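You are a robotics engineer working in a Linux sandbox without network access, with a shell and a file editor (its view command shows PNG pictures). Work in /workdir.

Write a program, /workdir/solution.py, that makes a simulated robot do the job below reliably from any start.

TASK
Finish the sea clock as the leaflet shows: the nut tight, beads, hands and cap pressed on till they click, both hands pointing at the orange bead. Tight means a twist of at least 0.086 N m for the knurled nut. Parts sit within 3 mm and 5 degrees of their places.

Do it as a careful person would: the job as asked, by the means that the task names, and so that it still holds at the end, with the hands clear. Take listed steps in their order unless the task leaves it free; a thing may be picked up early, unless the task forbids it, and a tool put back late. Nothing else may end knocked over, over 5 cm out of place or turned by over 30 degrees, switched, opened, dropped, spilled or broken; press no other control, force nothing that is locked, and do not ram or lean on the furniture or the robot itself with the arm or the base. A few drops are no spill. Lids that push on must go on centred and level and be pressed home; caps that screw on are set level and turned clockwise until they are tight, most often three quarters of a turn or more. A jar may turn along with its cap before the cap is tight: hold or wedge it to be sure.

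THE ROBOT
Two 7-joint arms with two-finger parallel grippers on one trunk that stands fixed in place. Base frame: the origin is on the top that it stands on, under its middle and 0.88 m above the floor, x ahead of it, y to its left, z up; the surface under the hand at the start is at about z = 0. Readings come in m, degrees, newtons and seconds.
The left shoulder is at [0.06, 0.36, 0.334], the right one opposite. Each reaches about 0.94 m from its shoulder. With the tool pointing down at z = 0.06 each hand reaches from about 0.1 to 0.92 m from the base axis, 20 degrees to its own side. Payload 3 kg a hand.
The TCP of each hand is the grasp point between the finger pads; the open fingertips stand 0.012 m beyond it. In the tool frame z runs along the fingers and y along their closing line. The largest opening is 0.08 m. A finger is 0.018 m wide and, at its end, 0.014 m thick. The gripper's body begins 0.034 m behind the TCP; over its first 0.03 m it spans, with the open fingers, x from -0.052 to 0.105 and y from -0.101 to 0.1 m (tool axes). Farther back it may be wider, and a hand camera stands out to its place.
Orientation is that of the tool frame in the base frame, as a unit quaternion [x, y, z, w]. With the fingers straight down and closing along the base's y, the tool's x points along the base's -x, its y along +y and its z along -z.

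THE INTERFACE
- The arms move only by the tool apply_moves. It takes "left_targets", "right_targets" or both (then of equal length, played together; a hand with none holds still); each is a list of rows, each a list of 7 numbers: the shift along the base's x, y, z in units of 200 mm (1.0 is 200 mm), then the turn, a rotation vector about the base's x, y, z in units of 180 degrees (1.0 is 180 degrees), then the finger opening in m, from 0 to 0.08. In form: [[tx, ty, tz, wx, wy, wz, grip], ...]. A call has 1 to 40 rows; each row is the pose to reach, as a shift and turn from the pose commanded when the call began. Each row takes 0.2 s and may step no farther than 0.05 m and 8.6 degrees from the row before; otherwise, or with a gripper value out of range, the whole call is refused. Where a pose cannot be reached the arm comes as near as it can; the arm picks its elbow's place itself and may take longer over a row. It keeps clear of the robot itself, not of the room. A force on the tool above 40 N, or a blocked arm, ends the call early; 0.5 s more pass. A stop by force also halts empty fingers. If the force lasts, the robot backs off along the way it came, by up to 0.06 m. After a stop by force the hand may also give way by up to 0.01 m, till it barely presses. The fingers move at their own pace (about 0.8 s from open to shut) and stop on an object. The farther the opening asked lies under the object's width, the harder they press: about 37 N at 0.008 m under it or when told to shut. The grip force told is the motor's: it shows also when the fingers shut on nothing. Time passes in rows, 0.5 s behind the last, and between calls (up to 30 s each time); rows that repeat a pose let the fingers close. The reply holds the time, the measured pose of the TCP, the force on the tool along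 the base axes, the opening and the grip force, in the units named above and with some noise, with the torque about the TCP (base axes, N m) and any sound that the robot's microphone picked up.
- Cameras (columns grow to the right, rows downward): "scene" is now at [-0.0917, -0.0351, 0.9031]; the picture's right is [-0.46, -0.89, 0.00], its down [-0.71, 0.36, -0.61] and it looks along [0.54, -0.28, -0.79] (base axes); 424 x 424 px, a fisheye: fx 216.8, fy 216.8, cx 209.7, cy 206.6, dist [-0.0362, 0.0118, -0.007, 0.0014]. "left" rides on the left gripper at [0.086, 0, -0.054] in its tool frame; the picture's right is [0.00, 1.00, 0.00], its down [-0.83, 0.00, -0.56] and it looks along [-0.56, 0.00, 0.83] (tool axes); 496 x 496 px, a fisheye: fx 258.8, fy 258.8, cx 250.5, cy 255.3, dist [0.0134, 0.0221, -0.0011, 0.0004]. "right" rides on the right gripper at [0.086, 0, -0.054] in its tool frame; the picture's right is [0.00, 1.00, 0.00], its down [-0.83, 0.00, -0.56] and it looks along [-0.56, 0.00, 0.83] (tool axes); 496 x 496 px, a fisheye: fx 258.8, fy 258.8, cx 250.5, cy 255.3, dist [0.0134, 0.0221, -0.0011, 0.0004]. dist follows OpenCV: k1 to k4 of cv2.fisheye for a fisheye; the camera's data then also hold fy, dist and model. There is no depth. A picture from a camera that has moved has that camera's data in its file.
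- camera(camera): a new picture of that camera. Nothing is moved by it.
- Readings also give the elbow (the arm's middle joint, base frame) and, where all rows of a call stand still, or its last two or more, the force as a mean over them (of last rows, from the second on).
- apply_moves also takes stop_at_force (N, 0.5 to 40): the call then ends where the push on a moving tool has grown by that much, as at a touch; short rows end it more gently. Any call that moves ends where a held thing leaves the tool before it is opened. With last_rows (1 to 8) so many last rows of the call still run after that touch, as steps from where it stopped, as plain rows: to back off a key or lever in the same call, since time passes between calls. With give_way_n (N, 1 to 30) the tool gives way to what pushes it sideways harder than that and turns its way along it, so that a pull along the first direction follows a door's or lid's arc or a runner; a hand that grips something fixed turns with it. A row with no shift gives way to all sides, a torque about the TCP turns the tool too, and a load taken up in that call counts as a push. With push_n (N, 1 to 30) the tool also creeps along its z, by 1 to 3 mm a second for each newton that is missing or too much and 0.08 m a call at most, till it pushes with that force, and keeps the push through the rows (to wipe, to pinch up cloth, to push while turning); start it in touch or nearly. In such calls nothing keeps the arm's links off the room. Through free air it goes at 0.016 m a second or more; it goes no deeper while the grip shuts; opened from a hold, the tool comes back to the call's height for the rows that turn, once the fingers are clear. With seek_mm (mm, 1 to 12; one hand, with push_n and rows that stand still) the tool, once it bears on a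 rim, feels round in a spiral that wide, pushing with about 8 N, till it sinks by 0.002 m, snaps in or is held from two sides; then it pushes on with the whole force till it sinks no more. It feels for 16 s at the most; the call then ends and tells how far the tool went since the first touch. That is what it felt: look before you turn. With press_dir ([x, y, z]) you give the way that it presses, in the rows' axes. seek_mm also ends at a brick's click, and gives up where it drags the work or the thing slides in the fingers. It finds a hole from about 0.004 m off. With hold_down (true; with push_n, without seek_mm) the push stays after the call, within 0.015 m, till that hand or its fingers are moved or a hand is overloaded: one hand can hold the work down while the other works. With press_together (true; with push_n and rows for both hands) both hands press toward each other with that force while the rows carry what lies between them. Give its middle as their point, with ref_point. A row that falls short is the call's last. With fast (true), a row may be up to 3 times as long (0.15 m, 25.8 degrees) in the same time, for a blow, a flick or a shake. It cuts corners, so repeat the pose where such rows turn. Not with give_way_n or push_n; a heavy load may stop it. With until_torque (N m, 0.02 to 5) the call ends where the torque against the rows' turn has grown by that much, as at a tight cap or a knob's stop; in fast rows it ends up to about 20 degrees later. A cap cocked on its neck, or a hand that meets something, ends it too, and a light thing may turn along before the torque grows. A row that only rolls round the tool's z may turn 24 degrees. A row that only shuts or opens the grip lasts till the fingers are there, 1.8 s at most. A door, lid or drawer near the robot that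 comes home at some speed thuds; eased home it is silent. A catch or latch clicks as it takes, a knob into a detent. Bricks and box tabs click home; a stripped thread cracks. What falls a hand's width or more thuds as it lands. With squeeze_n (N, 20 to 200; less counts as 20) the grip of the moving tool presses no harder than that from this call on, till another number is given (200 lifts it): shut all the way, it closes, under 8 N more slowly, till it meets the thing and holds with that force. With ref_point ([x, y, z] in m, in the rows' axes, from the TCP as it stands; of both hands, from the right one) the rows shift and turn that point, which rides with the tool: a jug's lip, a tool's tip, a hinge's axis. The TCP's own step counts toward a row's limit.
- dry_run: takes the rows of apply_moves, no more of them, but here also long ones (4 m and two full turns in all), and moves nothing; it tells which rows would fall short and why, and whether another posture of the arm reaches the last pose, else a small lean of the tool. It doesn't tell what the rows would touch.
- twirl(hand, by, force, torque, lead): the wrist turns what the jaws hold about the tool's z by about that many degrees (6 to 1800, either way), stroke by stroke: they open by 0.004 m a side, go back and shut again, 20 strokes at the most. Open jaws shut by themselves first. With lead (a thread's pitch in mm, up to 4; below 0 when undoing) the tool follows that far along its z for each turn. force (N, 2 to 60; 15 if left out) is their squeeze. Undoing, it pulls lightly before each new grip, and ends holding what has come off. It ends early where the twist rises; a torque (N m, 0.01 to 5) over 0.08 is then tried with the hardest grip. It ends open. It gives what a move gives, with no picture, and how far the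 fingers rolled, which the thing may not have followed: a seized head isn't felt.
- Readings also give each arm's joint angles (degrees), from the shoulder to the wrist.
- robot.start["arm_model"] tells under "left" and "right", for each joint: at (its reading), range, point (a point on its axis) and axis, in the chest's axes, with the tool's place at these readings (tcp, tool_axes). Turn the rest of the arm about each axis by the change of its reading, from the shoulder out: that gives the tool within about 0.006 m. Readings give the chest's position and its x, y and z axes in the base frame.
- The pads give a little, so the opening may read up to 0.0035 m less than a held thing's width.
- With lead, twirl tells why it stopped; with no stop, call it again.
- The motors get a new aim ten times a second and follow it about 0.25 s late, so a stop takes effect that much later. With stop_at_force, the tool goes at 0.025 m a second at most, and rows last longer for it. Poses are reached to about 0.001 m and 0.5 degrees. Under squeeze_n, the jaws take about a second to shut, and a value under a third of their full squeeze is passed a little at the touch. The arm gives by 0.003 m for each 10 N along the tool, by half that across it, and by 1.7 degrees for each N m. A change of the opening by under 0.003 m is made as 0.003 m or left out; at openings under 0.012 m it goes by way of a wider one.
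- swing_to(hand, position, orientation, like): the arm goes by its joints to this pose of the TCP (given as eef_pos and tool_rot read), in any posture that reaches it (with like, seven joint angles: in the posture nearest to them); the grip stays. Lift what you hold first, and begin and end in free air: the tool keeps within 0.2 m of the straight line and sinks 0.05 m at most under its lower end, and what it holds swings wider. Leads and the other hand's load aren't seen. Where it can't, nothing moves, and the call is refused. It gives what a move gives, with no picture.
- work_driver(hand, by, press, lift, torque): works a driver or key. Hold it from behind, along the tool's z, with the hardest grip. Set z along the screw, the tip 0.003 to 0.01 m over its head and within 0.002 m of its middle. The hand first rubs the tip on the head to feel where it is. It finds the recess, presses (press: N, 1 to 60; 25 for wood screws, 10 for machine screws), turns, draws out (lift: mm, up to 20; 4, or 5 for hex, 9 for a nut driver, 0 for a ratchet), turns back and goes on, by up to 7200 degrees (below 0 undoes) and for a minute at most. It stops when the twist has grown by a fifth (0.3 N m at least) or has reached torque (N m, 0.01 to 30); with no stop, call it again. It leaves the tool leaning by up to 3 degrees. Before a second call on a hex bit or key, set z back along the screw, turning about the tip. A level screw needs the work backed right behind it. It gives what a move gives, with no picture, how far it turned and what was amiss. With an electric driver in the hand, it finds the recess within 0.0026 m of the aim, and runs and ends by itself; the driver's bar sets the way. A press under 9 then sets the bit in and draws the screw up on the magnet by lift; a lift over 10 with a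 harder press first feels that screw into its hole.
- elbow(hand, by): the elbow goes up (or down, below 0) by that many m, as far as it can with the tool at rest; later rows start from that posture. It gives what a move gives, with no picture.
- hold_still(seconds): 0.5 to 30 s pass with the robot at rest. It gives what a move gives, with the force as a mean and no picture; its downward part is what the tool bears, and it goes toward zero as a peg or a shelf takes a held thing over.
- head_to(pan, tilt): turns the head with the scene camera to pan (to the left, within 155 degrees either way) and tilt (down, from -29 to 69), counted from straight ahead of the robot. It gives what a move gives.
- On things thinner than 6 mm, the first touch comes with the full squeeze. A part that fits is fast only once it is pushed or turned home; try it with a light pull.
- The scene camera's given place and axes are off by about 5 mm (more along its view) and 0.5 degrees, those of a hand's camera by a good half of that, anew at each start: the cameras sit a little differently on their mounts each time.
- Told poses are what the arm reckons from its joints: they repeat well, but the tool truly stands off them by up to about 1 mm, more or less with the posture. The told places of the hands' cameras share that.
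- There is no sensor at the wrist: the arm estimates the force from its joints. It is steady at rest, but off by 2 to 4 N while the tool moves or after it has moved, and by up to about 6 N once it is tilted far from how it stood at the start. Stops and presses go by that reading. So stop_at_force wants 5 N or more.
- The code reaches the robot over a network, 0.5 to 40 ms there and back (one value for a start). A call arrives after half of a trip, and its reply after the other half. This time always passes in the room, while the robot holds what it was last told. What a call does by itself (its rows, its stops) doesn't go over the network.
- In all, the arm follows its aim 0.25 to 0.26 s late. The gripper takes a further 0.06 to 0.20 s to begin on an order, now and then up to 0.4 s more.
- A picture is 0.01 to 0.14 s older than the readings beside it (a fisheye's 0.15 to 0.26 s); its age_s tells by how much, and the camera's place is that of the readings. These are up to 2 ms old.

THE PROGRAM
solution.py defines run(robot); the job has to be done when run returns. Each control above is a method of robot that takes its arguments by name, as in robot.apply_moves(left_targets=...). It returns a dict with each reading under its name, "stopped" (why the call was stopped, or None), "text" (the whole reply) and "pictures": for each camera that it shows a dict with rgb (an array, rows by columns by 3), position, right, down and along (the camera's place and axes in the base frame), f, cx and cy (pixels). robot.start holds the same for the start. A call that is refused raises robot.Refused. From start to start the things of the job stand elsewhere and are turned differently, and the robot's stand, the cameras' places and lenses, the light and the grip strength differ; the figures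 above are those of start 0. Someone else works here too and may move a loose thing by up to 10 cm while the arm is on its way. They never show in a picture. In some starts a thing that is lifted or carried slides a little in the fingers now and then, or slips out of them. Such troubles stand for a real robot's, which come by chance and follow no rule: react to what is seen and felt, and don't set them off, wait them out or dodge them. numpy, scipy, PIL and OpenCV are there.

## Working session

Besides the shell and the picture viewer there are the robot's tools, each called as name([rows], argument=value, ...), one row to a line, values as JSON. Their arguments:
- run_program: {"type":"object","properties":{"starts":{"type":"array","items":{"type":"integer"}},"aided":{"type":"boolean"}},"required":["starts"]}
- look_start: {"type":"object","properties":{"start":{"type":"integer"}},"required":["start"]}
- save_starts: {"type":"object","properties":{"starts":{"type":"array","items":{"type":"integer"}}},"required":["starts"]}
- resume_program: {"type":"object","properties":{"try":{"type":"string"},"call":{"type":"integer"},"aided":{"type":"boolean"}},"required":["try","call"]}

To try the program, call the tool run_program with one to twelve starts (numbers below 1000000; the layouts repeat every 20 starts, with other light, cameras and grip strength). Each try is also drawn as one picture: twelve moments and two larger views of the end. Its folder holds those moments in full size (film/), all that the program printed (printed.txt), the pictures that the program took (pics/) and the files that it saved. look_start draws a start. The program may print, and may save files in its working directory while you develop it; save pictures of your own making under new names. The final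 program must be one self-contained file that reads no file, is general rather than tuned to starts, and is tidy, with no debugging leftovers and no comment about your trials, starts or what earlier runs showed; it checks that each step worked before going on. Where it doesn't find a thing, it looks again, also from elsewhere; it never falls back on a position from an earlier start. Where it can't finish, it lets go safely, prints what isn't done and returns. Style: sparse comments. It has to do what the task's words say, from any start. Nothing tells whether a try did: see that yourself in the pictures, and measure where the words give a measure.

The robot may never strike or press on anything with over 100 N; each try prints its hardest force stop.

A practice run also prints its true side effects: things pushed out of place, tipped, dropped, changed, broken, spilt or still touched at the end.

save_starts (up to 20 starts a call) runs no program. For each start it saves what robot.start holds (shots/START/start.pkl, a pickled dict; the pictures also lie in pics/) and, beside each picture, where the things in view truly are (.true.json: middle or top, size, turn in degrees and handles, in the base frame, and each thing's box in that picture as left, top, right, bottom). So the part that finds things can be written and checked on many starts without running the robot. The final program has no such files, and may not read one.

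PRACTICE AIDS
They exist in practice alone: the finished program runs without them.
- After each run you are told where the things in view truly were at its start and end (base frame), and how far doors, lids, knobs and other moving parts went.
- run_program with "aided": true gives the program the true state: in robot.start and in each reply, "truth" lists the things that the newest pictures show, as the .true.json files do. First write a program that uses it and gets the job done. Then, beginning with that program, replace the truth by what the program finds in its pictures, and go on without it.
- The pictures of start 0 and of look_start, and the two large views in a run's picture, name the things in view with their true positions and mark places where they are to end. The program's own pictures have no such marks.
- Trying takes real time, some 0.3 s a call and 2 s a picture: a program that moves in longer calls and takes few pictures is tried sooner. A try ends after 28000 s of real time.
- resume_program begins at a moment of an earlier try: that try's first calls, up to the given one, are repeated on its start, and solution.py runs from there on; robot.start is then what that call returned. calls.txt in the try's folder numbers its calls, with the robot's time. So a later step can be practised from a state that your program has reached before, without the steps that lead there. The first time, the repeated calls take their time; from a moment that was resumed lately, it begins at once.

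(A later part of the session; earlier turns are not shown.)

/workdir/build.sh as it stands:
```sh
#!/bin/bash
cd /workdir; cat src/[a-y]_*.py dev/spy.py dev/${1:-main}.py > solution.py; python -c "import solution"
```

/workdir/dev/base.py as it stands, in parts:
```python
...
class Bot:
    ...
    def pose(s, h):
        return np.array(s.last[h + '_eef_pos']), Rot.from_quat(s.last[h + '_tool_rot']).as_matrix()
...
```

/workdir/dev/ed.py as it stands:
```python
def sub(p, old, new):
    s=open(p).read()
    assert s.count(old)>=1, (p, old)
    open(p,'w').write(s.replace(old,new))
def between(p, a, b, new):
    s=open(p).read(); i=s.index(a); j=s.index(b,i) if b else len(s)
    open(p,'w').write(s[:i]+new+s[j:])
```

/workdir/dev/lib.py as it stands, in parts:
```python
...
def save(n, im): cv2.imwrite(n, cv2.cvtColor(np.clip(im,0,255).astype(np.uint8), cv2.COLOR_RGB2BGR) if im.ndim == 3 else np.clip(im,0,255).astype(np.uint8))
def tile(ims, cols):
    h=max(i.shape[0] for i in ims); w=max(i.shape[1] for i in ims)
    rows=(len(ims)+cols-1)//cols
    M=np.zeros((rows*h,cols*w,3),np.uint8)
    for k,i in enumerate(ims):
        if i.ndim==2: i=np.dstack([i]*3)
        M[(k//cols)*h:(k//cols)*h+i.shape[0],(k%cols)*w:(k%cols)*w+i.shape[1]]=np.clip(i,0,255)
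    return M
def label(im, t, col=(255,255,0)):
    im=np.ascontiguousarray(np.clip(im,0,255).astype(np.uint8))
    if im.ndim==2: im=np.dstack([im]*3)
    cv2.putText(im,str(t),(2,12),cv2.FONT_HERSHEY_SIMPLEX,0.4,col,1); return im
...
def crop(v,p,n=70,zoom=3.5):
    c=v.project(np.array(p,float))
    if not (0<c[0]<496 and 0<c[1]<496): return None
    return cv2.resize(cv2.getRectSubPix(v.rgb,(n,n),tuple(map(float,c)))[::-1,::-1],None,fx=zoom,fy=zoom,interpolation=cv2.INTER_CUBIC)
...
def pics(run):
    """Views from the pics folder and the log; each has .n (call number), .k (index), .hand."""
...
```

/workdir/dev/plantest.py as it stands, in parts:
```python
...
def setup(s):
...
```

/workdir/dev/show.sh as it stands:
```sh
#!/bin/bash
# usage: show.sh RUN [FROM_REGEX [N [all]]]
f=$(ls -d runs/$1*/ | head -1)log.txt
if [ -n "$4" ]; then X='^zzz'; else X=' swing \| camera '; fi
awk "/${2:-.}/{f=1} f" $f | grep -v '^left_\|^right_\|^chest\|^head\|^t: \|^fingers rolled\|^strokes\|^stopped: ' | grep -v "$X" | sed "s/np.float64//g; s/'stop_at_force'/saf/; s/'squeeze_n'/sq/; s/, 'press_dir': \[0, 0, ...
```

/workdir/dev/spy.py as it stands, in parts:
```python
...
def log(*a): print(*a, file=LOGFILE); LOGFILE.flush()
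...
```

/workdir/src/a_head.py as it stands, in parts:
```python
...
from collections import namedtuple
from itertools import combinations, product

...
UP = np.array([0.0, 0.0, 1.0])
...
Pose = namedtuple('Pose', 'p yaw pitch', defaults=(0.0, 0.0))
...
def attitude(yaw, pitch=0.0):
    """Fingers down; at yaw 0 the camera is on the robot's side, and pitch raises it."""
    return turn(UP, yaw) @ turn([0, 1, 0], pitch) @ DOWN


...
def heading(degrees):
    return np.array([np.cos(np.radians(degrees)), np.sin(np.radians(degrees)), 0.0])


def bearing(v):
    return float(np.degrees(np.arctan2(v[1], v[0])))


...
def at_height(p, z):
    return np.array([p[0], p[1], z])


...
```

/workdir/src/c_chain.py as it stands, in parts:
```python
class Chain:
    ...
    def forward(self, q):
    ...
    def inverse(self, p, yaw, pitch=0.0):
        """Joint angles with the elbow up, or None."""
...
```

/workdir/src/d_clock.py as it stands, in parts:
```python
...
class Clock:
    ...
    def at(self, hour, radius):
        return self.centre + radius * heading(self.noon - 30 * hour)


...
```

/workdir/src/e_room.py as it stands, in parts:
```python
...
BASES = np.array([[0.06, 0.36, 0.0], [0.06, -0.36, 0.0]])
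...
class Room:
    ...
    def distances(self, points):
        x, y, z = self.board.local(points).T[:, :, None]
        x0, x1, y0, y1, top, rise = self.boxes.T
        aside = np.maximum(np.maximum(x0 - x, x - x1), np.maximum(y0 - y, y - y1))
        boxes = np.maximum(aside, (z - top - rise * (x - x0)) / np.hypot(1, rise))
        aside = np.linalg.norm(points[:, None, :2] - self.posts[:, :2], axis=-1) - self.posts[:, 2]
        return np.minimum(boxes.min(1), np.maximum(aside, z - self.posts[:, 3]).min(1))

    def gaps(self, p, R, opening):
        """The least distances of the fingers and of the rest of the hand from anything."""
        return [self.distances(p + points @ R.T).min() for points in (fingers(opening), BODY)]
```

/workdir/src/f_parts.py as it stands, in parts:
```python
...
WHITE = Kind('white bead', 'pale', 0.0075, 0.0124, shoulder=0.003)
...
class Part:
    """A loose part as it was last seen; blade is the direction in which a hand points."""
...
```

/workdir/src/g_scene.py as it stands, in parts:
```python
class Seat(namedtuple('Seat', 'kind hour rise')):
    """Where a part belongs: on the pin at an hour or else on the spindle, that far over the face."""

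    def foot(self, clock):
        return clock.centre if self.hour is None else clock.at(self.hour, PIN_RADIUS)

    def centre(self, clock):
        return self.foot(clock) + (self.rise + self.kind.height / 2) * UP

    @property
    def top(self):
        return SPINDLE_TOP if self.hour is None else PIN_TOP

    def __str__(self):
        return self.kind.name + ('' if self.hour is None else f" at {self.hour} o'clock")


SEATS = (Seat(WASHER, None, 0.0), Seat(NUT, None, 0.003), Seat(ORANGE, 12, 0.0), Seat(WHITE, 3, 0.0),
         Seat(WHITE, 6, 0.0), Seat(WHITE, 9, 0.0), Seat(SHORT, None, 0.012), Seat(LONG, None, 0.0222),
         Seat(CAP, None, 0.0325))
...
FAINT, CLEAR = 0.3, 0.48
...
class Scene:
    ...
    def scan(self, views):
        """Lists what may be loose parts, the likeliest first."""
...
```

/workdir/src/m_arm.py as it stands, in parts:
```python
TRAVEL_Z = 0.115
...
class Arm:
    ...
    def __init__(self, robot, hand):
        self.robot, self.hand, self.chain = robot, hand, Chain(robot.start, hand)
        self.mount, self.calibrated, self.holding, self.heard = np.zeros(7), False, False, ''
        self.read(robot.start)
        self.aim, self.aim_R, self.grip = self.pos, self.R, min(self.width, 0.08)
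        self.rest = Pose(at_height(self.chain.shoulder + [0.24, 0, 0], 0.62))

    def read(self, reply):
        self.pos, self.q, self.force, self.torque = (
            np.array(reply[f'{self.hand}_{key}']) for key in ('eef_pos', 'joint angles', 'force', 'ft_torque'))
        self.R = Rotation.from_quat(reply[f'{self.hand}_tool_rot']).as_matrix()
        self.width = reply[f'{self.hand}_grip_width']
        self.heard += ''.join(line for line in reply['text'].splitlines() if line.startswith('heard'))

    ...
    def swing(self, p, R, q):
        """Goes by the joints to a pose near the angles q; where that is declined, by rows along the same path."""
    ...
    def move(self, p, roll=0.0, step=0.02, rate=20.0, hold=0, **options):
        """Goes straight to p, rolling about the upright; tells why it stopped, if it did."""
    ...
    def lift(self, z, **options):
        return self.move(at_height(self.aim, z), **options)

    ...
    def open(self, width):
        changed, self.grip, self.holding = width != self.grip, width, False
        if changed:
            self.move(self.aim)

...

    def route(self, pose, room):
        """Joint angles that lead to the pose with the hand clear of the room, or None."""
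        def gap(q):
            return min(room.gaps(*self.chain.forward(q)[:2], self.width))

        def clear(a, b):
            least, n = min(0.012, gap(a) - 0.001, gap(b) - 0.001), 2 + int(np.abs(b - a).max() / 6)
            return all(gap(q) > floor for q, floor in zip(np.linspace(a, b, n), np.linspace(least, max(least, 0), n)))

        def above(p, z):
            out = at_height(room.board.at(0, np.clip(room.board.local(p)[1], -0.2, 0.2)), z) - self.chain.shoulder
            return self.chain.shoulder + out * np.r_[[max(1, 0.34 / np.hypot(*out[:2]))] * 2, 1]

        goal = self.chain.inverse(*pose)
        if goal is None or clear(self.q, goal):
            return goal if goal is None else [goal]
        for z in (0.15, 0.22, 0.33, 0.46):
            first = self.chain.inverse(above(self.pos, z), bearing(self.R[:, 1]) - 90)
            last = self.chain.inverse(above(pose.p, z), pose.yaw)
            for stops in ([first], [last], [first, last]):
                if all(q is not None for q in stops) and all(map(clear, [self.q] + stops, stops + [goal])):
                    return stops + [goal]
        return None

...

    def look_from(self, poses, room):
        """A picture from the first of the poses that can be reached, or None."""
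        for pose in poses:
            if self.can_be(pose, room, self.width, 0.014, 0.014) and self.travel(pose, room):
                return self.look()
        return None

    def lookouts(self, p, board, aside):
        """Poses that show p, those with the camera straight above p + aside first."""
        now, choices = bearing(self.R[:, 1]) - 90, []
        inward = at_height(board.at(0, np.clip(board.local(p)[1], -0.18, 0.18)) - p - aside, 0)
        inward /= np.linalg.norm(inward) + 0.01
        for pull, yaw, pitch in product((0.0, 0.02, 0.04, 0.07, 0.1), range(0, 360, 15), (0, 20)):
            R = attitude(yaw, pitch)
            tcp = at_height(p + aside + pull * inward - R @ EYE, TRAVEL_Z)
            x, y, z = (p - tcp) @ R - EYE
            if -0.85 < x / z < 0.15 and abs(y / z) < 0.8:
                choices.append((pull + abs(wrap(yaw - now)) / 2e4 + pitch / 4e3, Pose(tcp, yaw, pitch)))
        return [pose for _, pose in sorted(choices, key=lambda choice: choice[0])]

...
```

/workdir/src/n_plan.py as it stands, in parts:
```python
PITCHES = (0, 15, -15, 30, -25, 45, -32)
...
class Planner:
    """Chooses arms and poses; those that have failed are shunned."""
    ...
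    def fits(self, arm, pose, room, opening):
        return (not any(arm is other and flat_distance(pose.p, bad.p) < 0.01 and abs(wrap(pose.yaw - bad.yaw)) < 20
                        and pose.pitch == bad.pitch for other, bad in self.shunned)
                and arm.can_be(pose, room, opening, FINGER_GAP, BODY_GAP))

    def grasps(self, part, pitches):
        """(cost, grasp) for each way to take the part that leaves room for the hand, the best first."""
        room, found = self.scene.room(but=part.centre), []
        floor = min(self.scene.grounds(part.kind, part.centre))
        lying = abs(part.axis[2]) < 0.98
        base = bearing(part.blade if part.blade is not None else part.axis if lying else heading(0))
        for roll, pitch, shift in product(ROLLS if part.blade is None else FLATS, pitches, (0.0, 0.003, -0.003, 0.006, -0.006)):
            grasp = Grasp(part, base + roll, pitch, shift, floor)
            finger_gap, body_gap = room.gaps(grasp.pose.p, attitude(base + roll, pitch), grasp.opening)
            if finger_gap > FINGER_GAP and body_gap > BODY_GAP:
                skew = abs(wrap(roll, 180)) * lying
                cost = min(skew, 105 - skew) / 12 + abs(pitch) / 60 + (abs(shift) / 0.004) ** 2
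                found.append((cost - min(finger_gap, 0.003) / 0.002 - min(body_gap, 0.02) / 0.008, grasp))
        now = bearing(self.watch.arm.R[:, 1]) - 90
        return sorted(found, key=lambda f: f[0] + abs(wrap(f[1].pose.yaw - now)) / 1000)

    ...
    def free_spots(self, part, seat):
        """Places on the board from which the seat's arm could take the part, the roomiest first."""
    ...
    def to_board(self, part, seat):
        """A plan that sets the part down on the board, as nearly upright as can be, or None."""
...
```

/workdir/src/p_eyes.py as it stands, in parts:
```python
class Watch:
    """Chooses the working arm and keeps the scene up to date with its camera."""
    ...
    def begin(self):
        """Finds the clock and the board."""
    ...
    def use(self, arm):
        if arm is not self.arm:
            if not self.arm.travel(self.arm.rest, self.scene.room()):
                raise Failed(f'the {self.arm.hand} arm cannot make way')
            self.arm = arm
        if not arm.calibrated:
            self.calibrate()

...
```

```bash
cd /workdir && cat > /tmp/e.py <<'E'
import sys; sys.path.insert(0,'/workdir/dev')
from lib import *
from plantest import *
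V=pics('034_start1'); W,sc=setup(1)
S=[]
for k in range(len(V)):
    if len(S)<11 and k<30:
        v=V[k]
        if abs(v.tcp[2]-0.135)<0.003: S.append(v)
sc.scan(S); print(sc.board.centre,sc.board.yaw); print(*sc.parts[:12],sep='\n')
sc.parts=[p for p in sc.parts if p.centre[1]<-0.1 or p.score<CLEAR or p.kind.colour=='black' and p.score<0.6]
part=Part(WHITE,0.98,np.array([.3703,.1924,.0152])); sc.parts.append(part); sc.peg=np.array([.353,.125,.018]); sc.to_do=list(SEATS[5:])
P=Planner(W); G=P.grasps(part,PITCHES); print(len(G),[(round(c,1),round(g.pose.yaw),g.pose.pitch) for c,g in G[:30]])
room=sc.room(but=part.centre)
print([(a.hand,round(g.pose.yaw),g.pose.pitch) for c,g in G for a in W.arms if P.fits(a,g.pose,room,g.opening)][:20])
print(len(P.free_spots(part,SEATS[5]))); print(P.to_board(part,SEATS[5]))
E
python /tmp/e.py; dev/show.sh 034_start6 "= cap" 600 all | grep -v " swing . t\| camera \|INSPECT\|  odd" | cut -c1-200 | sed 's/<<run_path>.Part object at 0x[0-9a-f]*>/P/' | grep -v '^ *P *$' | head -70
```

```text
[ 0.2843 -0.0097  0.    ] 0.1
long hand 0.93 [300.0, -239.4, 13.5] T0 pt 12.0
orange bead 1.03 [296.1, 307.2, 6.2] T180 az -180
short hand 0.70 [195.2, -159.1, 13.5] T0 pt -166.5
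white bead 0.87 [209.0, 228.6, 15.2] T0
white bead 0.86 [203.0, 181.5, 15.2] T0
white bead 0.84 [370.6, 192.9, 15.2] T0
washer 0.79 [351.8, 125.7, 18.5] T0
short hand 0.49 [394.5, 242.3, 4.5] T40 az 46 pt -134.0
nut 0.62 [296.2, 127.2, 13.5] T0
cap 0.45 [267.4, -292.2, 15.0] T0
white bead 0.23 [428.8, 289.6, 8.0] T0
white bead 0.20 [177.6, -172.9, 8.0] T0
0 []
[]
25
None
========= cap
#292 l t576/1005 [217.6,-0.9,114.2] y-185.5 p0.0 F [0.2,0.3,0.1] Tz 0.05 w 80.0  
SETBACK cap no arm can take it where it lies
#302 l t592/1029 [376.3,189.8,115.2] y-135.2 p0.1 F [0.9,0.8,0.4] Tz -0.04 w 80.0  
#305 swing_to l REFUSED it found no way there; nothing moved [ 0.249 -0.328  0.115]
#307 l t604/1038 [248.7,-327.7,114.9] y-29.9 p0.2 F [0.9,1.7,1.0] Tz 0.01 w 80.0  
#313 swing_to l REFUSED it found no way there; nothing moved [ 0.242 -0.275  0.115]
#315 l t615/1054 [242.4,-274.6,115.1] y-15.2 p-0.1 F [2.3,1.2,0.5] Tz -0.04 w 80.0  
PICK left P [ 176.3 -284.    16.7] (-180.0,-25) END [ 285.2 -140.7   26.2] (90,-25)
#317 l t620/1063 [242.2,-274.7,115.0] y-15.2 p-0.1 F [2.2,1.2,0.6] Tz -0.03 w 26.7  
#320 swing_to l REFUSED it found no way there; nothing moved [ 0.176 -0.284  0.115]
#322 l t631/1072 [176.7,-284.0,114.7] y-179.8 p-25.0 F [1.2,1.1,0.9] Tz 0.04 w 26.7  
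#324 l t633/1074 [176.0,-283.9,52.3] y-180.0 p-25.0 F [1.8,1.1,0.9] Tz 0.04 w 26.7  
NEAR 0.17 [ 2.1  0.2 -0. ] [0. 0. 0.]
#326 l t634/1076 [176.7,-284.4,33.9] y-180.0 p-25.0 F [-0.1,2.0,1.4] Tz 0.06 w 26.7  
#327 l t635/1078 [176.6,-284.1,16.8] y-180.0 p-25.0 F [0.7,1.7,1.3] Tz 0.1 w 26.7 {saf: 7} 
#328 l t637/1079 [176.6,-284.1,16.8] y-180.0 p-25.0 F [0.6,1.6,1.3] Tz 0.1 w 12.0 {sq: 60} 
#329 l t639/1082 [176.0,-283.7,115.4] y-180.0 p-25.0 F [0.9,0.8,-0.3] Tz -0.03 w 12.0  
#333 l t644/1090 [284.9,-140.7,42.2] y-269.8 p-24.9 F [0.0,0.7,0.7] Tz 0.09 w 12.0  
#334 l t647/1092 [285.6,-140.7,26.2] y-269.9 p-25.1 F [0.4,0.5,1.7] Tz 0.09 w 12.0 {saf: 6} 
#335 l t648/1093 [285.5,-140.7,26.1] y-269.9 p-25.1 F [0.4,0.6,1.9] Tz 0.08 w 27.0  
#336 l t650/1095 [285.3,-140.9,114.6] y-269.8 p-24.9 F [0.7,1.9,0.9] Tz 0.07 w 27.0  
#337 l t651/1096 [285.3,-141.0,114.4] y-269.8 p-25.0 F [0.7,1.8,0.8] Tz 0.07 w 80.0  
PICK left P [ 286.  -137.4   24.5] (105.0,0) END [217.9  -1.   83.3] (0,0)
#340 l t655/1101 [262.9,-58.3,114.8] y-255.2 p0.0 F [0.7,0.8,0.7] Tz -0.06 w 20.0  
#343 l t658/1103 [285.9,-137.4,60.1] y-255.2 p0.0 F [0.8,0.5,1.8] Tz -0.02 w 20.0  
NEAR 0.41 [ 1.3 -0.6  0. ] [0. 0. 0.]
#345 l t658/1106 [286.4,-138.0,42.1] y-255.2 p0.0 F [0.8,1.7,1.5] Tz -0.05 w 20.0  
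#346 l t660/1107 [286.0,-137.4,24.2] y-255.3 p0.0 F [1.6,0.6,1.5] Tz -0.02 w 20.0 {saf: 7} 
#347 l t661/1108 [286.0,-137.4,24.2] y-254.9 p0.0 F [1.5,0.8,1.9] Tz -0.01 w 12.0 {sq: 60} 
#348 l t664/1112 [285.9,-137.3,114.5] y-254.7 p0.0 F [1.5,1.2,0.0] Tz -0.03 w 12.0  
TRACK [217.96  -1.09  35.3 ] 17.51 [0.2 0.2 0.1 0.2 0.3 0.2 0. ]
#353 l t672/1124 [218.0,-0.6,115.0] y0.1 p0.0 F [1.9,1.4,1.2] Tz -0.03 w 12.0  
#354 l t673/1125 [217.7,-1.0,92.0] y0.2 p0.0 F [1.0,1.5,1.3] Tz -0.01 w 12.0  
#355 l t675/1127 [218.0,-1.1,87.7] y0.2 p0.0 F [1.1,1.0,3.5] Tz -0.09 w 12.0 {saf: 6} ['stopped in row 4 (left hand): the force on the tool changed by as much as was asked; the commanded pose now li']
#356 l t692/1160 [218.3,-3.5,84.3] y0.6 p0.2 F [-1.4,3.3,9.5] Tz 0.04 w 12.0 {'push_n': 8,'seek_mm': 3} ['the left tool went since the first touch: [0.0004,-0.0025,-0.0031]']
#357 l t692/1161 [218.2,-3.7,84.1] y-0.3 p0.2 F [-0.4,3.4,12.9] Tz 0.1 w 12.0  
#358 l t693/1163 [218.2,-3.7,84.0] y-0.5 p0.2 F [-1.1,2.2,15.2] Tz 0.1 w 12.0  
#359 l t694/1164 [218.2,-3.6,84.5] y-0.5 p0.2 F [0.1,0.0,7.1] Tz 0.08 w 12.0  
#360 l t696/1167 [218.0,-3.9,85.0] y-0.3 p0.2 F [1.2,2.0,1.1] Tz 0.07 w 20.0  
#361 l t697/1169 [218.4,-3.6,112.1] y-0.3 p0.1 F [0.9,2.3,1.0] Tz -0.12 w 20.0  
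TRACK few dots 2
#363 l t698/1171 [218.3,-3.7,111.8] y-0.3 p0.2 F [0.9,2.2,1.1] Tz -0.12 w 79.8  
TRACK few dots 2
TRACK [215.33   8.45  35.3 ] 17.07 [0.3 0.2 0.5 0.2 0.5 0.1 0.2]
TRACK [214.81   8.47  35.3 ] 17.11 [0.3 0.3 0.4 0.3 0.1 0.2 0.3 0.2]
SEAT cap 0.12 3.2
#375 r t721/1191 [299.7,-359.9,619.7] y0.1 p-0.2 F [0.4,0.1,-0.1] Tz -0.13 w 80.0  
PICK right P [310.1 294.   15.5] (95.0,0) END [ 285.2 -114.7   25. ] (90,0)
#444 r t828/1308 [338.3,234.6,115.1] y-120.0 p-0.1 F [1.3,-0.4,0.1] Tz -0.12 w 27.5  
#448 r t835/1313 [310.5,294.1,52.3] y-265.1 p0.0 F [1.2,-0.5,0.5] Tz 0.11 w 27.5  
NEAR 0.26 [ 4.3 -2.4  0. ] [0. 0. 0.]
#450 r t836/1315 [310.2,293.9,32.6] y-265.1 p-0.0 F [2.4,-0.7,0.0] Tz 0.06 w 27.5  
#451 r t838/1316 [310.3,294.5,15.1] y-265.1 p-0.0 F [2.6,-2.0,1.7] Tz 0.05 w 27.5 {saf: 7} 
#452 r t839/1317 [310.3,294.5,15.1] y-265.1 p-0.0 F [2.8,-2.1,1.8] Tz 0.03 w 0.0 {sq: 60} 
SETBACK cap the fingers shut on nothing
#453 r t840/1318 [310.3,294.5,15.0] y-265.1 p-0.0 F [2.6,-2.1,1.7] Tz 0.04 w 30.0  
#454 r t842/1319 [309.8,293.6,114.8] y-265.1 p0.0 F [1.2,-0.2,-2.2] Tz 0.02 w 30.0  
#455 r t843/1320 [309.8,293.8,114.8] y-265.1 p0.0 F [1.2,0.0,-2.0] Tz 0.03 w 79.5  
TRACK [214.8    8.06  35.3 ] 17.15 [0.2 0.  0.1 0.7 0.1 0.1]
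#494 swing_to l REFUSED it found no way there; nothing moved [ 0.257 -0.336  0.115]
#496 l t889/1371 [257.0,-336.1,115.4] y-29.9 p0.2 F [1.5,0.9,1.4] Tz 0.08 w 79.8  
SCAN 
PICK right P [190.5 -51.3  51.2] (305.0,15) END [ 285.2 -125.3   26.3] (-90,45)
#535 r t962/1446 [199.8,-59.0,114.6] y-45.1 p0.1 F [3.0,-0.5,0.0] Tz -0.07 w 25.5  
#538 r t965/1449 [191.1,-51.5,86.9] y-55.2 p15.1 F [2.0,-0.1,2.0] Tz 0.05 w 25.5  
NEAR 0.49 [ 0.4 -0.5  0. ] [0.5 1.  0. ]
#540 r t966/1451 [189.9,-51.8,68.4] y-55.2 p15.1 F [3.8,0.6,1.1] Tz 0.03 w 25.5  
#541 r t968/1452 [190.1,-51.7,51.1] y-55.1 p15.0 F [2.0,1.1,2.1] Tz 0.02 w 25.5 {saf: 7} 
#542 r t969/1453 [190.1,-51.7,51.2] y-55.1 p15.0 F [1.9,1.3,2.5] Tz 0.02 w 11.8 {sq: 60} 
```

```bash
cd /workdir && grep -n "camera\|INSPECT\|PICK" runs/034_start6/log.txt | awk -F'#' '{n=$2+0; if (n>=310 && n<=375) print}' | cut -c1-60 | tr '\n' ';'; cat > /tmp/e.py <<'E'
import sys; sys.path.insert(0,'/workdir/dev')
from lib import *
V=pics('034_start6'); ims=[]
for k,c in enumerate(list.__iter__(V)):
    n=c[0]
    if 300<n<375:
        v=V[k]
        p=[.173,-.284,.006] if n<330 else [.286,-.138,.015] if n<348 else v.tcp-[0,0,.009] if n<353 else [.218,0,.06]
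        im=crop(v,p,70 if n<353 else 130,3.5 if n<353 else 1.88)
        if im is not None: ims.append(label(im,n))
save('/tmp/a.png',tile(ims,6))
E
python /tmp/e.py
```

```text
382:   #310 camera l 72 ;384:   #312 camera l 73 ;387:   #316 camera l 74 ;397:   #325 camera l 75 ;411:   #339 camera l 76 ;417:   #344 camera l 77 ;425:   #352 camera l 78 ;436:   #362 camera l 79 ;440:   #365 camera l 80 ;443:   #367 camera l 81 ;447:   #370 camera l 82 ;
```

View /tmp/a.png

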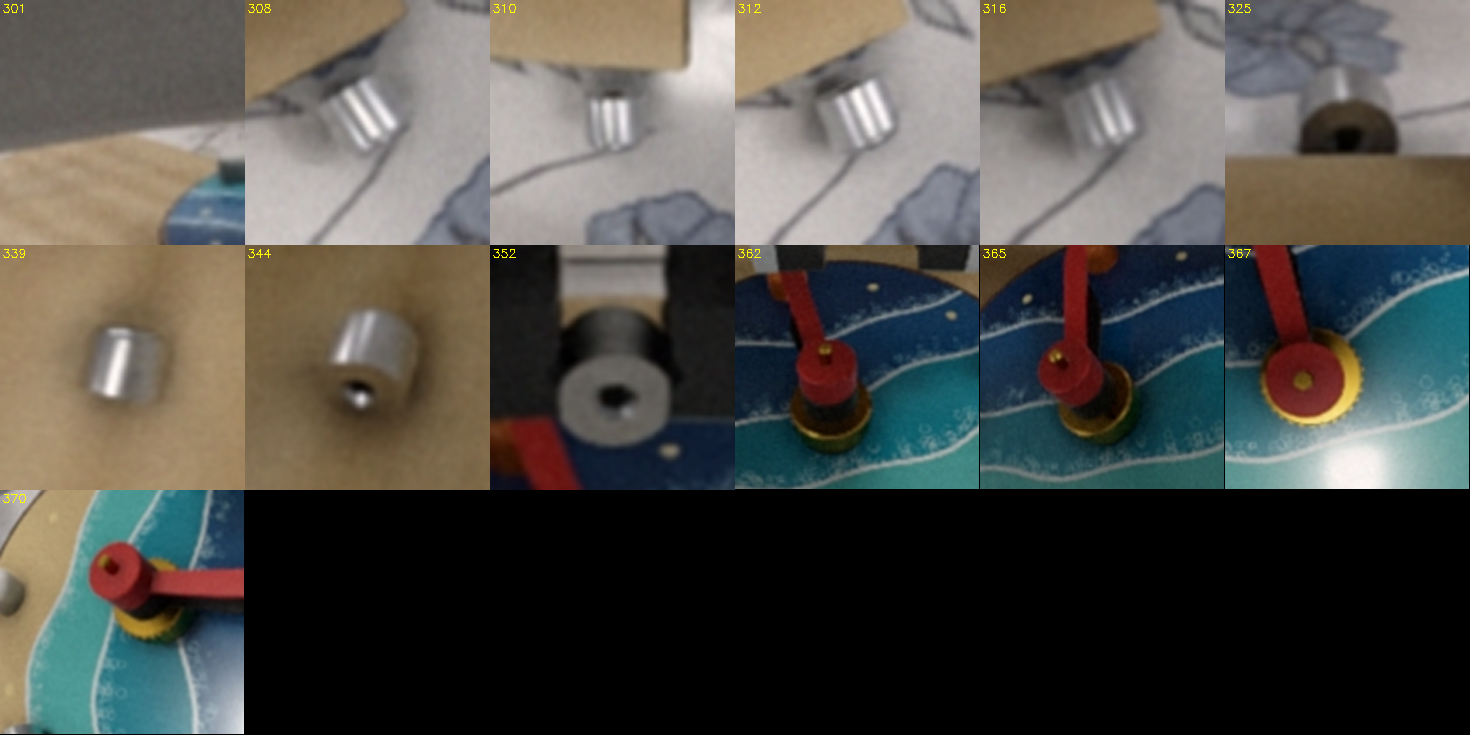

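```bash
cd /workdir && cat > dev/ex22.py <<'E'
import re
def run(robot):
    W = Watch(robot); right, left = W.arms
    for arm in W.arms:
        arm.move(arm.aim + [-0.03, 0, 0.06]); arm.move(np.array([0.3, arm.aim[1], arm.aim[2] + 0.04]), step=0.03)
    right.swing(right.rest.p, attitude(0), right.chain.inverse(*right.rest))
    arm = left; arm.open(0.026); out = []
    for base, ths in ((BASES[1], (10, 35, 60)), (0 * UP, (0,))):
      for th in ths:
        for rel, pitch in ((0, 45), (0, 30), (0, 0), (45, 45), (45, 0), (90, 0), (135, 0), (135, -25), (180, 0), (180, -15), (180, -32), (225, -32), (270, 0), (315, 45)):
            yaw = th + rel
            p0 = base + 0.25 * heading(th) + 0.24 * UP
            q = arm.chain.inverse(p0, yaw, pitch)
            if q is None: log('noik', th, rel, pitch); continue
            ok = True
            for x in np.linspace(arm.q, q, 2 + int(np.abs(q - arm.q).max() / 130))[1:]:
                ok = ok and arm.swing(*arm.chain.forward(x)[:2], x)
            if not ok: log('noswing', th, rel, pitch); continue
            for z in (0.015, 0.06, 0.115):
                P = [base + r * heading(th) + z * UP for r in 0.25 - 0.005 * np.arange(40)]
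                t = robot.dry_run(left_targets=[[*(p - arm.aim) / 0.2, 0, 0, 0, arm.grip] for p in P])['text']
                m = re.search(r'\(row (\d+): ([^;]*); short by ([\d.]+) m', t)
                log('RES', round(base[1], 2), th, rel, pitch, z, *(m.groups() if m else [t[:80]]), sep='|')
E
./build.sh ex22
```

```text
(no output)
```

run_program(starts=[4], aided=true)

```text
start 4: the program crashed; ended at 16 s after 11 calls; force stops 3, the hardest at 269 N; side effects: none; picture: runs/035_start4/film.png
truly, at the start (base frame, m): clock face middle [0.23, -0.007, 0.041], turned -21.0 degrees; washer middle [0.353, 0.125, 0.019], turned -90.0 degrees; knurled nut middle [0.276, 0.14, 0.014], turned -19.0 degrees; short hand middle [0.178, -0.172, 0.014], turned 49.0 degrees; long hand middle [0.228, -0.22, 0.014], turned 87.0 degrees; spindle cap middle [0.177, -0.304, 0.006], turned -74.0 degrees; orange hour bead middle [0.308, 0.289, 0.006], turned 107.0 degrees; white hour bead middle [0.333, 0.18, 0.015], turned 168.0 degrees; white hour bead middle [0.195, 0.275, 0.015], turned -167.0 degrees; white hour bead middle [0.202, 0.194, 0.015], turned 98.0 degrees; resin stirrer head middle [0.396, 0.45, 0.299], slid to 0.0 (shut 0.0, open 0.11); resin stirrer paddle middle [0.348, 0.45, 0.184], turned to 0.0 degrees (shut 0.0, open 360.0); resin stirrer plug middle [0.673, 0.35, 0.24], turned -90.0 degrees; paint shaker plug middle [0.673, 0.15, 0.24], turned -90.0 degrees; sea clock leaflet middle [0.53, -0.081, 0.133], turned -90.0 degrees; paint shaker rubber cup middle [0.453, 0.23, 0.082], slid to -0.0 (shut 0.0, open 0.004)
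truly, at the end (base frame, m): clock face middle [0.23, -0.007, 0.041], turned -21.0 degrees; washer middle [0.353, 0.125, 0.019], turned -90.0 degrees; knurled nut middle [0.276, 0.14, 0.014], turned -19.0 degrees; short hand middle [0.178, -0.172, 0.014], turned 49.0 degrees; long hand middle [0.228, -0.22, 0.014], turned 87.0 degrees; orange hour bead middle [0.308, 0.289, 0.006], turned 107.0 degrees; white hour bead middle [0.333, 0.18, 0.015], turned 168.0 degrees; white hour bead middle [0.195, 0.275, 0.015], turned -167.0 degrees; white hour bead middle [0.202, 0.194, 0.015], turned 98.0 degrees; ultraviolet lamp start button middle [0.368, -0.485, 0.1], slid to -0.0 (shut 0.0, open 0.003); ultraviolet lamp middle [0.418, -0.42, 0.048], turned -90.0 degrees; ultraviolet lamp tray middle [0.375, -0.42, 0.019], slid to 0.0 (shut 0.0, open 0.13); ink bottle middle [0.565, -0.397, 0.578], turned -108.0 degrees; ink bottle middle [0.568, -0.35, 0.578], turned -110.0 degrees; ink bottle middle [0.569, -0.304, 0.578], turned -58.0 degrees; ink bottle middle [0.567, -0.445, 0.578], turned -112.0 degrees
truly, parts that move: resin stirrer head slides from 0 (shut) to 110 (open) mm: 0 at the start, 0 to 0 on the way, 0 at the end; resin stirrer paddle turns from 0 (shut) to 360 (open) degrees: 0 at the start, 0 to 0 on the way, 0 at the end; paint shaker rubber cup slides from 0 (shut) to 4 (open) mm: -0 at the start, -0 to -0 on the way, -0 at the end; resin stirrer power switch turns from 0 (shut) to 40 (open) degrees: -0 at the start, -0 to -0 on the way, -0 at the end; ultraviolet lamp start button slides from 0 (shut) to 3 (open) mm: -0 at the start, -0 to -0 on the way, -0 at the end; ultraviolet lamp tray slides from 0 (shut) to 130 (open) mm: 0 at the start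, 0 to 0 on the way, 0 at the end
Traceback (most recent call last):
  File "solution.py", line 1555, in run
    log('RES', round(base[1], 2), th, rel, pitch, z, *(m.groups() if m else [t[:80]]), sep='|')
    ~~~^^^^^^^^^^^^^^^^^^^^^^^^^^^^^^^^^^^^^^^^^^^^^^^^^^^^^^^^^^^^^^^^^^^^^^^^^^^^^^^^^^^^^^^^
TypeError: log() got an unexpected keyword argument 'sep'
```

View /workdir/runs/035_start4/film.png

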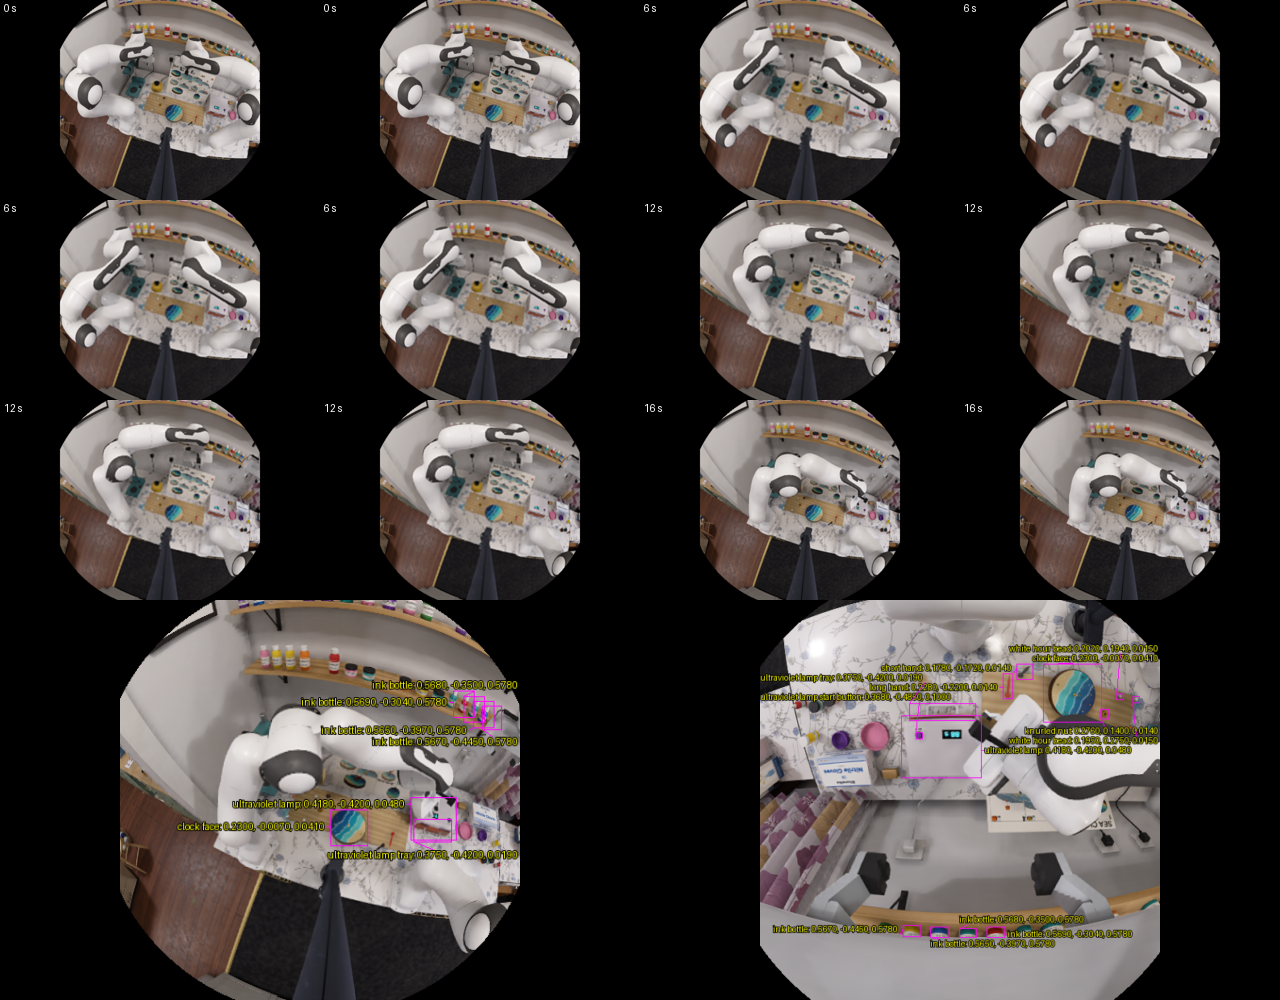

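```bash
cd /workdir && cat runs/035_start4/calls.txt | cut -c1-200; cat runs/035_start4/log.txt; tail -3 runs/035_start4/printed.txt | cut -c1-200
```

```text
1 1.3 s apply_moves
2 3.1 s apply_moves
3 4.4 s apply_moves
4 5.9 s apply_moves
5 8.0 s swing_to
6 9.3 s apply_moves
7 12.0 s swing_to
8 12.9 s swing_to
9 13.8 s swing_to
10 15.5 s swing_to
11 15.5 s dry_run
noswing 10 0 45
noswing 10 0 30
noswing 10 0 0
    log('RES', round(base[1], 2), th, rel, pitch, z, *(m.groups() if m else [t[:80]]), sep='|')
    ~~~^^^^^^^^^^^^^^^^^^^^^^^^^^^^^^^^^^^^^^^^^^^^^^^^^^^^^^^^^^^^^^^^^^^^^^^^^^^^^^^^^^^^^^^^
TypeError: log() got an unexpected keyword argument 'sep'
```

```bash
cd /workdir && python - <<'E'
import sys; sys.path.insert(0,'dev')
from ed import *
between('src/m_arm.py','    def route(','    def look_from(','''    def gap(self, q, room):
        """The least distance of the hand and the wrist from anything at those joint angles."""
        tcp, R, points, axes = self.chain.forward(q)
        wrist = points[5] + np.outer([-0.06, 0, 0.06], axes[5])
        return min(*room.gaps(tcp, R, self.width), room.distances(wrist).min() - 0.055)

    def route(self, pose, room):
        """Joint angles that lead to the pose clear of the room, by two stops at most, or None."""
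        stops = [self.q, self.chain.inverse(*pose)]
        if stops[1] is None:
            return None

        @cache
        def clear(i, j):
            a, b = stops[i], stops[j]
            least, n = min(0.012, self.gap(a, room) - 0.002, self.gap(b, room) - 0.002), 2 + int(np.abs(b - a).max() / 6)
            return all(self.gap(q, room) > floor for q, floor in zip(np.linspace(a, b, n), np.linspace(least, max(least, 0), n)))

        def length(path):
            return sum(np.linalg.norm((stops[i] - stops[j]) * [2, 2, 2, 2, 1, 1, 0.5]) + 20 for i, j in pairwise((0, *path, 1)))

        if clear(0, 1):
            return stops[1:]
        places = [room.board.at(0.02, y, z) for y in (-0.2, 0, 0.2) for z in (0.16, 0.33)]
        ways = [Pose(p, yaw) for p in places for yaw in (bearing(self.R[:, 1]) - 90, pose.yaw, 0)]
        ways += [way._replace(p=way.p + 0.05 * UP) for way in (pose, self.pose)]
        stops += [q for q in self.trail + [self.chain.inverse(*way) for way in ways] if q is not None and self.gap(q, room) > 0.012]
        for path in sorted(chain(*(permutations(range(2, len(stops)), n) for n in (1, 2))), key=length):
            if clear(path[-1], 1) and clear(0, path[0]) and clear(path[0], path[-1]):
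                return [stops[k] for k in (*path, 1)]
        return None

    def travel(self, pose, room):
        """Rises clear of the work and swings to the pose; tells whether it got there."""
        if self.aim[2] < TRAVEL_Z - 0.001:
            self.lift(TRAVEL_Z, step=0.012)
        stops = self.route(pose, room)
        for goal in stops or []:
            self.trail = self.trail[-2:] + [self.q]
            legs = max(np.linalg.norm(self.chain.forward(goal)[0] - self.pos) / 0.3, np.abs(goal - self.q).max() / 130)
            for q in np.linspace(self.q, goal, 2 + int(legs))[1:]:
                last = np.allclose(q, stops[-1])
                if not self.swing(*((pose.p, attitude(*pose[1:])) if last else self.chain.forward(q)[:2]), q):
                    return False
        return bool(stops)

    def can_be(self, pose, room, opening, finger_gap, body_gap):
        """Whether the hand fits at the pose and can come down to it from the height of travel."""
        if any(np.array(room.gaps(pose.p, attitude(*pose[1:]), opening)) < [finger_gap, body_gap]):
            return False
        postures = (self.chain.inverse(at_height(pose.p, z), *pose[1:]) for z in {pose.p[2], max(pose.p[2], TRAVEL_Z)})
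        return all(q is not None and self.wrist_gap(q, room) > body_gap for q in postures)

''')
between('src/m_arm.py','    def gap(self','    def route(','''    def wrist_gap(self, q, room):
        _, _, points, axes = self.chain.forward(q)
        return room.distances(points[5] + np.outer([-0.06, 0, 0.06], axes[5])).min() - 0.055

    def gap(self, q, room):
        return min(*room.gaps(*self.chain.forward(q)[:2], self.width), self.wrist_gap(q, room))

''')
sub('src/m_arm.py',"        self.rest = Pose(","        self.trail, self.rest = [], Pose(")
sub('src/m_arm.py',"    def read(self, reply):","""    @property
    def pose(self):
        return Pose(self.aim, bearing(self.aim_R[:, 1]) - 90, np.degrees(np.arcsin(self.aim_R[2, 0])))

    def read(self, reply):""")
sub('src/m_arm.py',"(bearing(self.R[:, 1]) - 90, pose.yaw, 0)","(self.pose.yaw, pose.yaw, 0)")
sub('src/m_arm.py',"now, choices = bearing(self.R[:, 1]) - 90, []","now, choices = self.pose.yaw, []")
sub('src/n_plan.py',"now = bearing(self.watch.arm.R[:, 1]) - 90","now = self.watch.arm.pose.yaw")
sub('src/a_head.py',"from itertools import combinations, product","from functools import cache\nfrom itertools import chain, combinations, pairwise, permutations, product")
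sub('src/m_arm.py',"sorted(chain(*(permutations(range(2, len(stops)), n) for n in (1, 2))), key=length)","sorted((path for n in (1, 2) for path in permutations(range(2, len(stops)), n)), key=length)")
sub('src/a_head.py',"import chain, combinations","import combinations")
E
python - <<'E'
import sys; sys.path.insert(0,'/workdir/dev')
from lib import *
from plantest import *
W,sc=setup(4); a=W.arms[0]; q=a.chain.inverse(np.array([.3,0,.1]),0); t,R,P,A=a.chain.forward(q); print(np.round(P,3)); print(np.round(A,2)); print(a.wrist_gap(q,sc.room()))
E
cat > dev/ex22.py <<'E'
import re
def run(robot):
    W = Watch(robot); right, left = W.arms; W.begin(); left.calibrated = True; W.use(left)
    arm = left; arm.open(0.026); room = W.scene.room()
    for base, ths in ((BASES[1], (20, 45, 70)), (0 * UP, (0,))):
      for th in ths:
        for rel, pitch in ((0, 45), (0, 30), (0, 0), (45, 45), (45, 0), (90, 0), (135, 0), (135, -25), (180, 0), (180, -15), (180, -32), (225, -32), (270, 0), (315, 45)):
            pose = Pose(base + 0.23 * heading(th) + 0.15 * UP, th + rel, pitch)
            if not (arm.can_be(pose, room, 0.03, 0.015, 0.015) and arm.travel(pose, room)): log('no way', th, rel, pitch); continue
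            for z in (0.015, 0.06, 0.115):
                P = [base + r * heading(th) + z * UP for r in 0.23 - 0.005 * np.arange(40)]
                t = robot.dry_run(left_targets=[[*(p - arm.aim) / 0.2, 0, 0, 0, arm.grip] for p in P])['text']
                m = re.search(r'\(row (\d+): ([^;]*); short by ([\d.]+) m', t)
                log('|'.join(map(str, ['RES', round(base[1], 2), th, rel, pitch, z, *(m.groups() if m else [t[:80]])])))
E
./build.sh ex22
```

```text
[[ 0.06  -0.36   0.334]
 [ 0.06  -0.36   0.334]
 [ 0.086 -0.322  0.647]
 [ 0.131 -0.254  0.635]
 [ 0.251 -0.073  0.307]
 [ 0.251 -0.073  0.307]
 [ 0.3   -0.     0.2  ]]
[[ 0.    0.    1.  ]
 [-0.83  0.55  0.  ]
 [ 0.08  0.12  0.99]
 [-0.83  0.55  0.  ]
 [ 0.2   0.3  -0.93]
 [-0.83  0.55 -0.  ]
 [-0.    0.   -1.  ]]
0.10016592083531622
```

run_program(starts=[4], aided=true)

```text
start 4: the program ran to its end; ended at 141 s after 196 calls; force stops 0; side effects: none; picture: runs/036_start4/film.png
truly, at the start (base frame, m): clock face middle [0.23, -0.007, 0.041], turned -21.0 degrees; washer middle [0.353, 0.125, 0.019], turned -90.0 degrees; knurled nut middle [0.276, 0.14, 0.014], turned -19.0 degrees; short hand middle [0.178, -0.172, 0.014], turned 49.0 degrees; long hand middle [0.228, -0.22, 0.014], turned 87.0 degrees; spindle cap middle [0.177, -0.304, 0.006], turned -74.0 degrees; orange hour bead middle [0.308, 0.289, 0.006], turned 107.0 degrees; white hour bead middle [0.333, 0.18, 0.015], turned 168.0 degrees; white hour bead middle [0.195, 0.275, 0.015], turned -167.0 degrees; white hour bead middle [0.202, 0.194, 0.015], turned 98.0 degrees; resin stirrer head middle [0.396, 0.45, 0.299], slid to 0.0 (shut 0.0, open 0.11); resin stirrer paddle middle [0.348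, 0.45, 0.184], turned to 0.0 degrees (shut 0.0, open 360.0); resin stirrer plug middle [0.673, 0.35, 0.24], turned -90.0 degrees; paint shaker plug middle [0.673, 0.15, 0.24], turned -90.0 degrees; sea clock leaflet middle [0.53, -0.081, 0.133], turned -90.0 degrees; paint shaker rubber cup middle [0.453, 0.23, 0.082], slid to -0.0 (shut 0.0, open 0.004)
truly, at the end (base frame, m): clock face middle [0.23, -0.007, 0.041], turned -21.0 degrees; washer middle [0.353, 0.125, 0.019], turned -90.0 degrees; knurled nut middle [0.276, 0.14, 0.014], turned -19.0 degrees; short hand middle [0.178, -0.172, 0.014], turned 49.0 degrees; long hand middle [0.228, -0.22, 0.014], turned 87.0 degrees; orange hour bead middle [0.308, 0.289, 0.006], turned 107.0 degrees; white hour bead middle [0.333, 0.18, 0.015], turned 168.0 degrees; white hour bead middle [0.195, 0.275, 0.015], turned -167.0 degrees; white hour bead middle [0.202, 0.194, 0.015], turned 98.0 degrees; clock making board middle [0.285, -0.01, 0.011], turned -90.0 degrees; ink bottle middle [0.565, -0.397, 0.578], turned -108.0 degrees; ink bottle middle [0.568, -0.35, 0.578], turned -110.0 degrees; ink bottle middle [0.569, -0.304, 0.578], turned -58.0 degrees; ink bottle middle [0.567, -0.445, 0.578], turned -112.0 degrees; ink bottle middle [0.567, -0.252, 0.578], turned -100.0 degrees; ink bottle middle [0.566, -0.493, 0.578], turned -91.0 degrees
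truly, parts that move: resin stirrer head slides from 0 (shut) to 110 (open) mm: 0 at the start, 0 to 0 on the way, 0 at the end; resin stirrer paddle turns from 0 (shut) to 360 (open) degrees: 0 at the start, 0 to 0 on the way, 0 at the end; paint shaker rubber cup slides from 0 (shut) to 4 (open) mm: -0 at the start, -0 to -0 on the way, -0 at the end; resin stirrer power switch turns from 0 (shut) to 40 (open) degrees: -0 at the start, -0 to -0 on the way, -0 at the end; resin bench first stack first drawer slides from 0 (shut) to 380 (open) mm: 0 at the start, 0 to 0 on the way, 0 at the end; ultraviolet lamp tray slides from 0 (shut) to 130 (open) mm: 0 at the start, 0 to 0 on the way, 0 at the end
```

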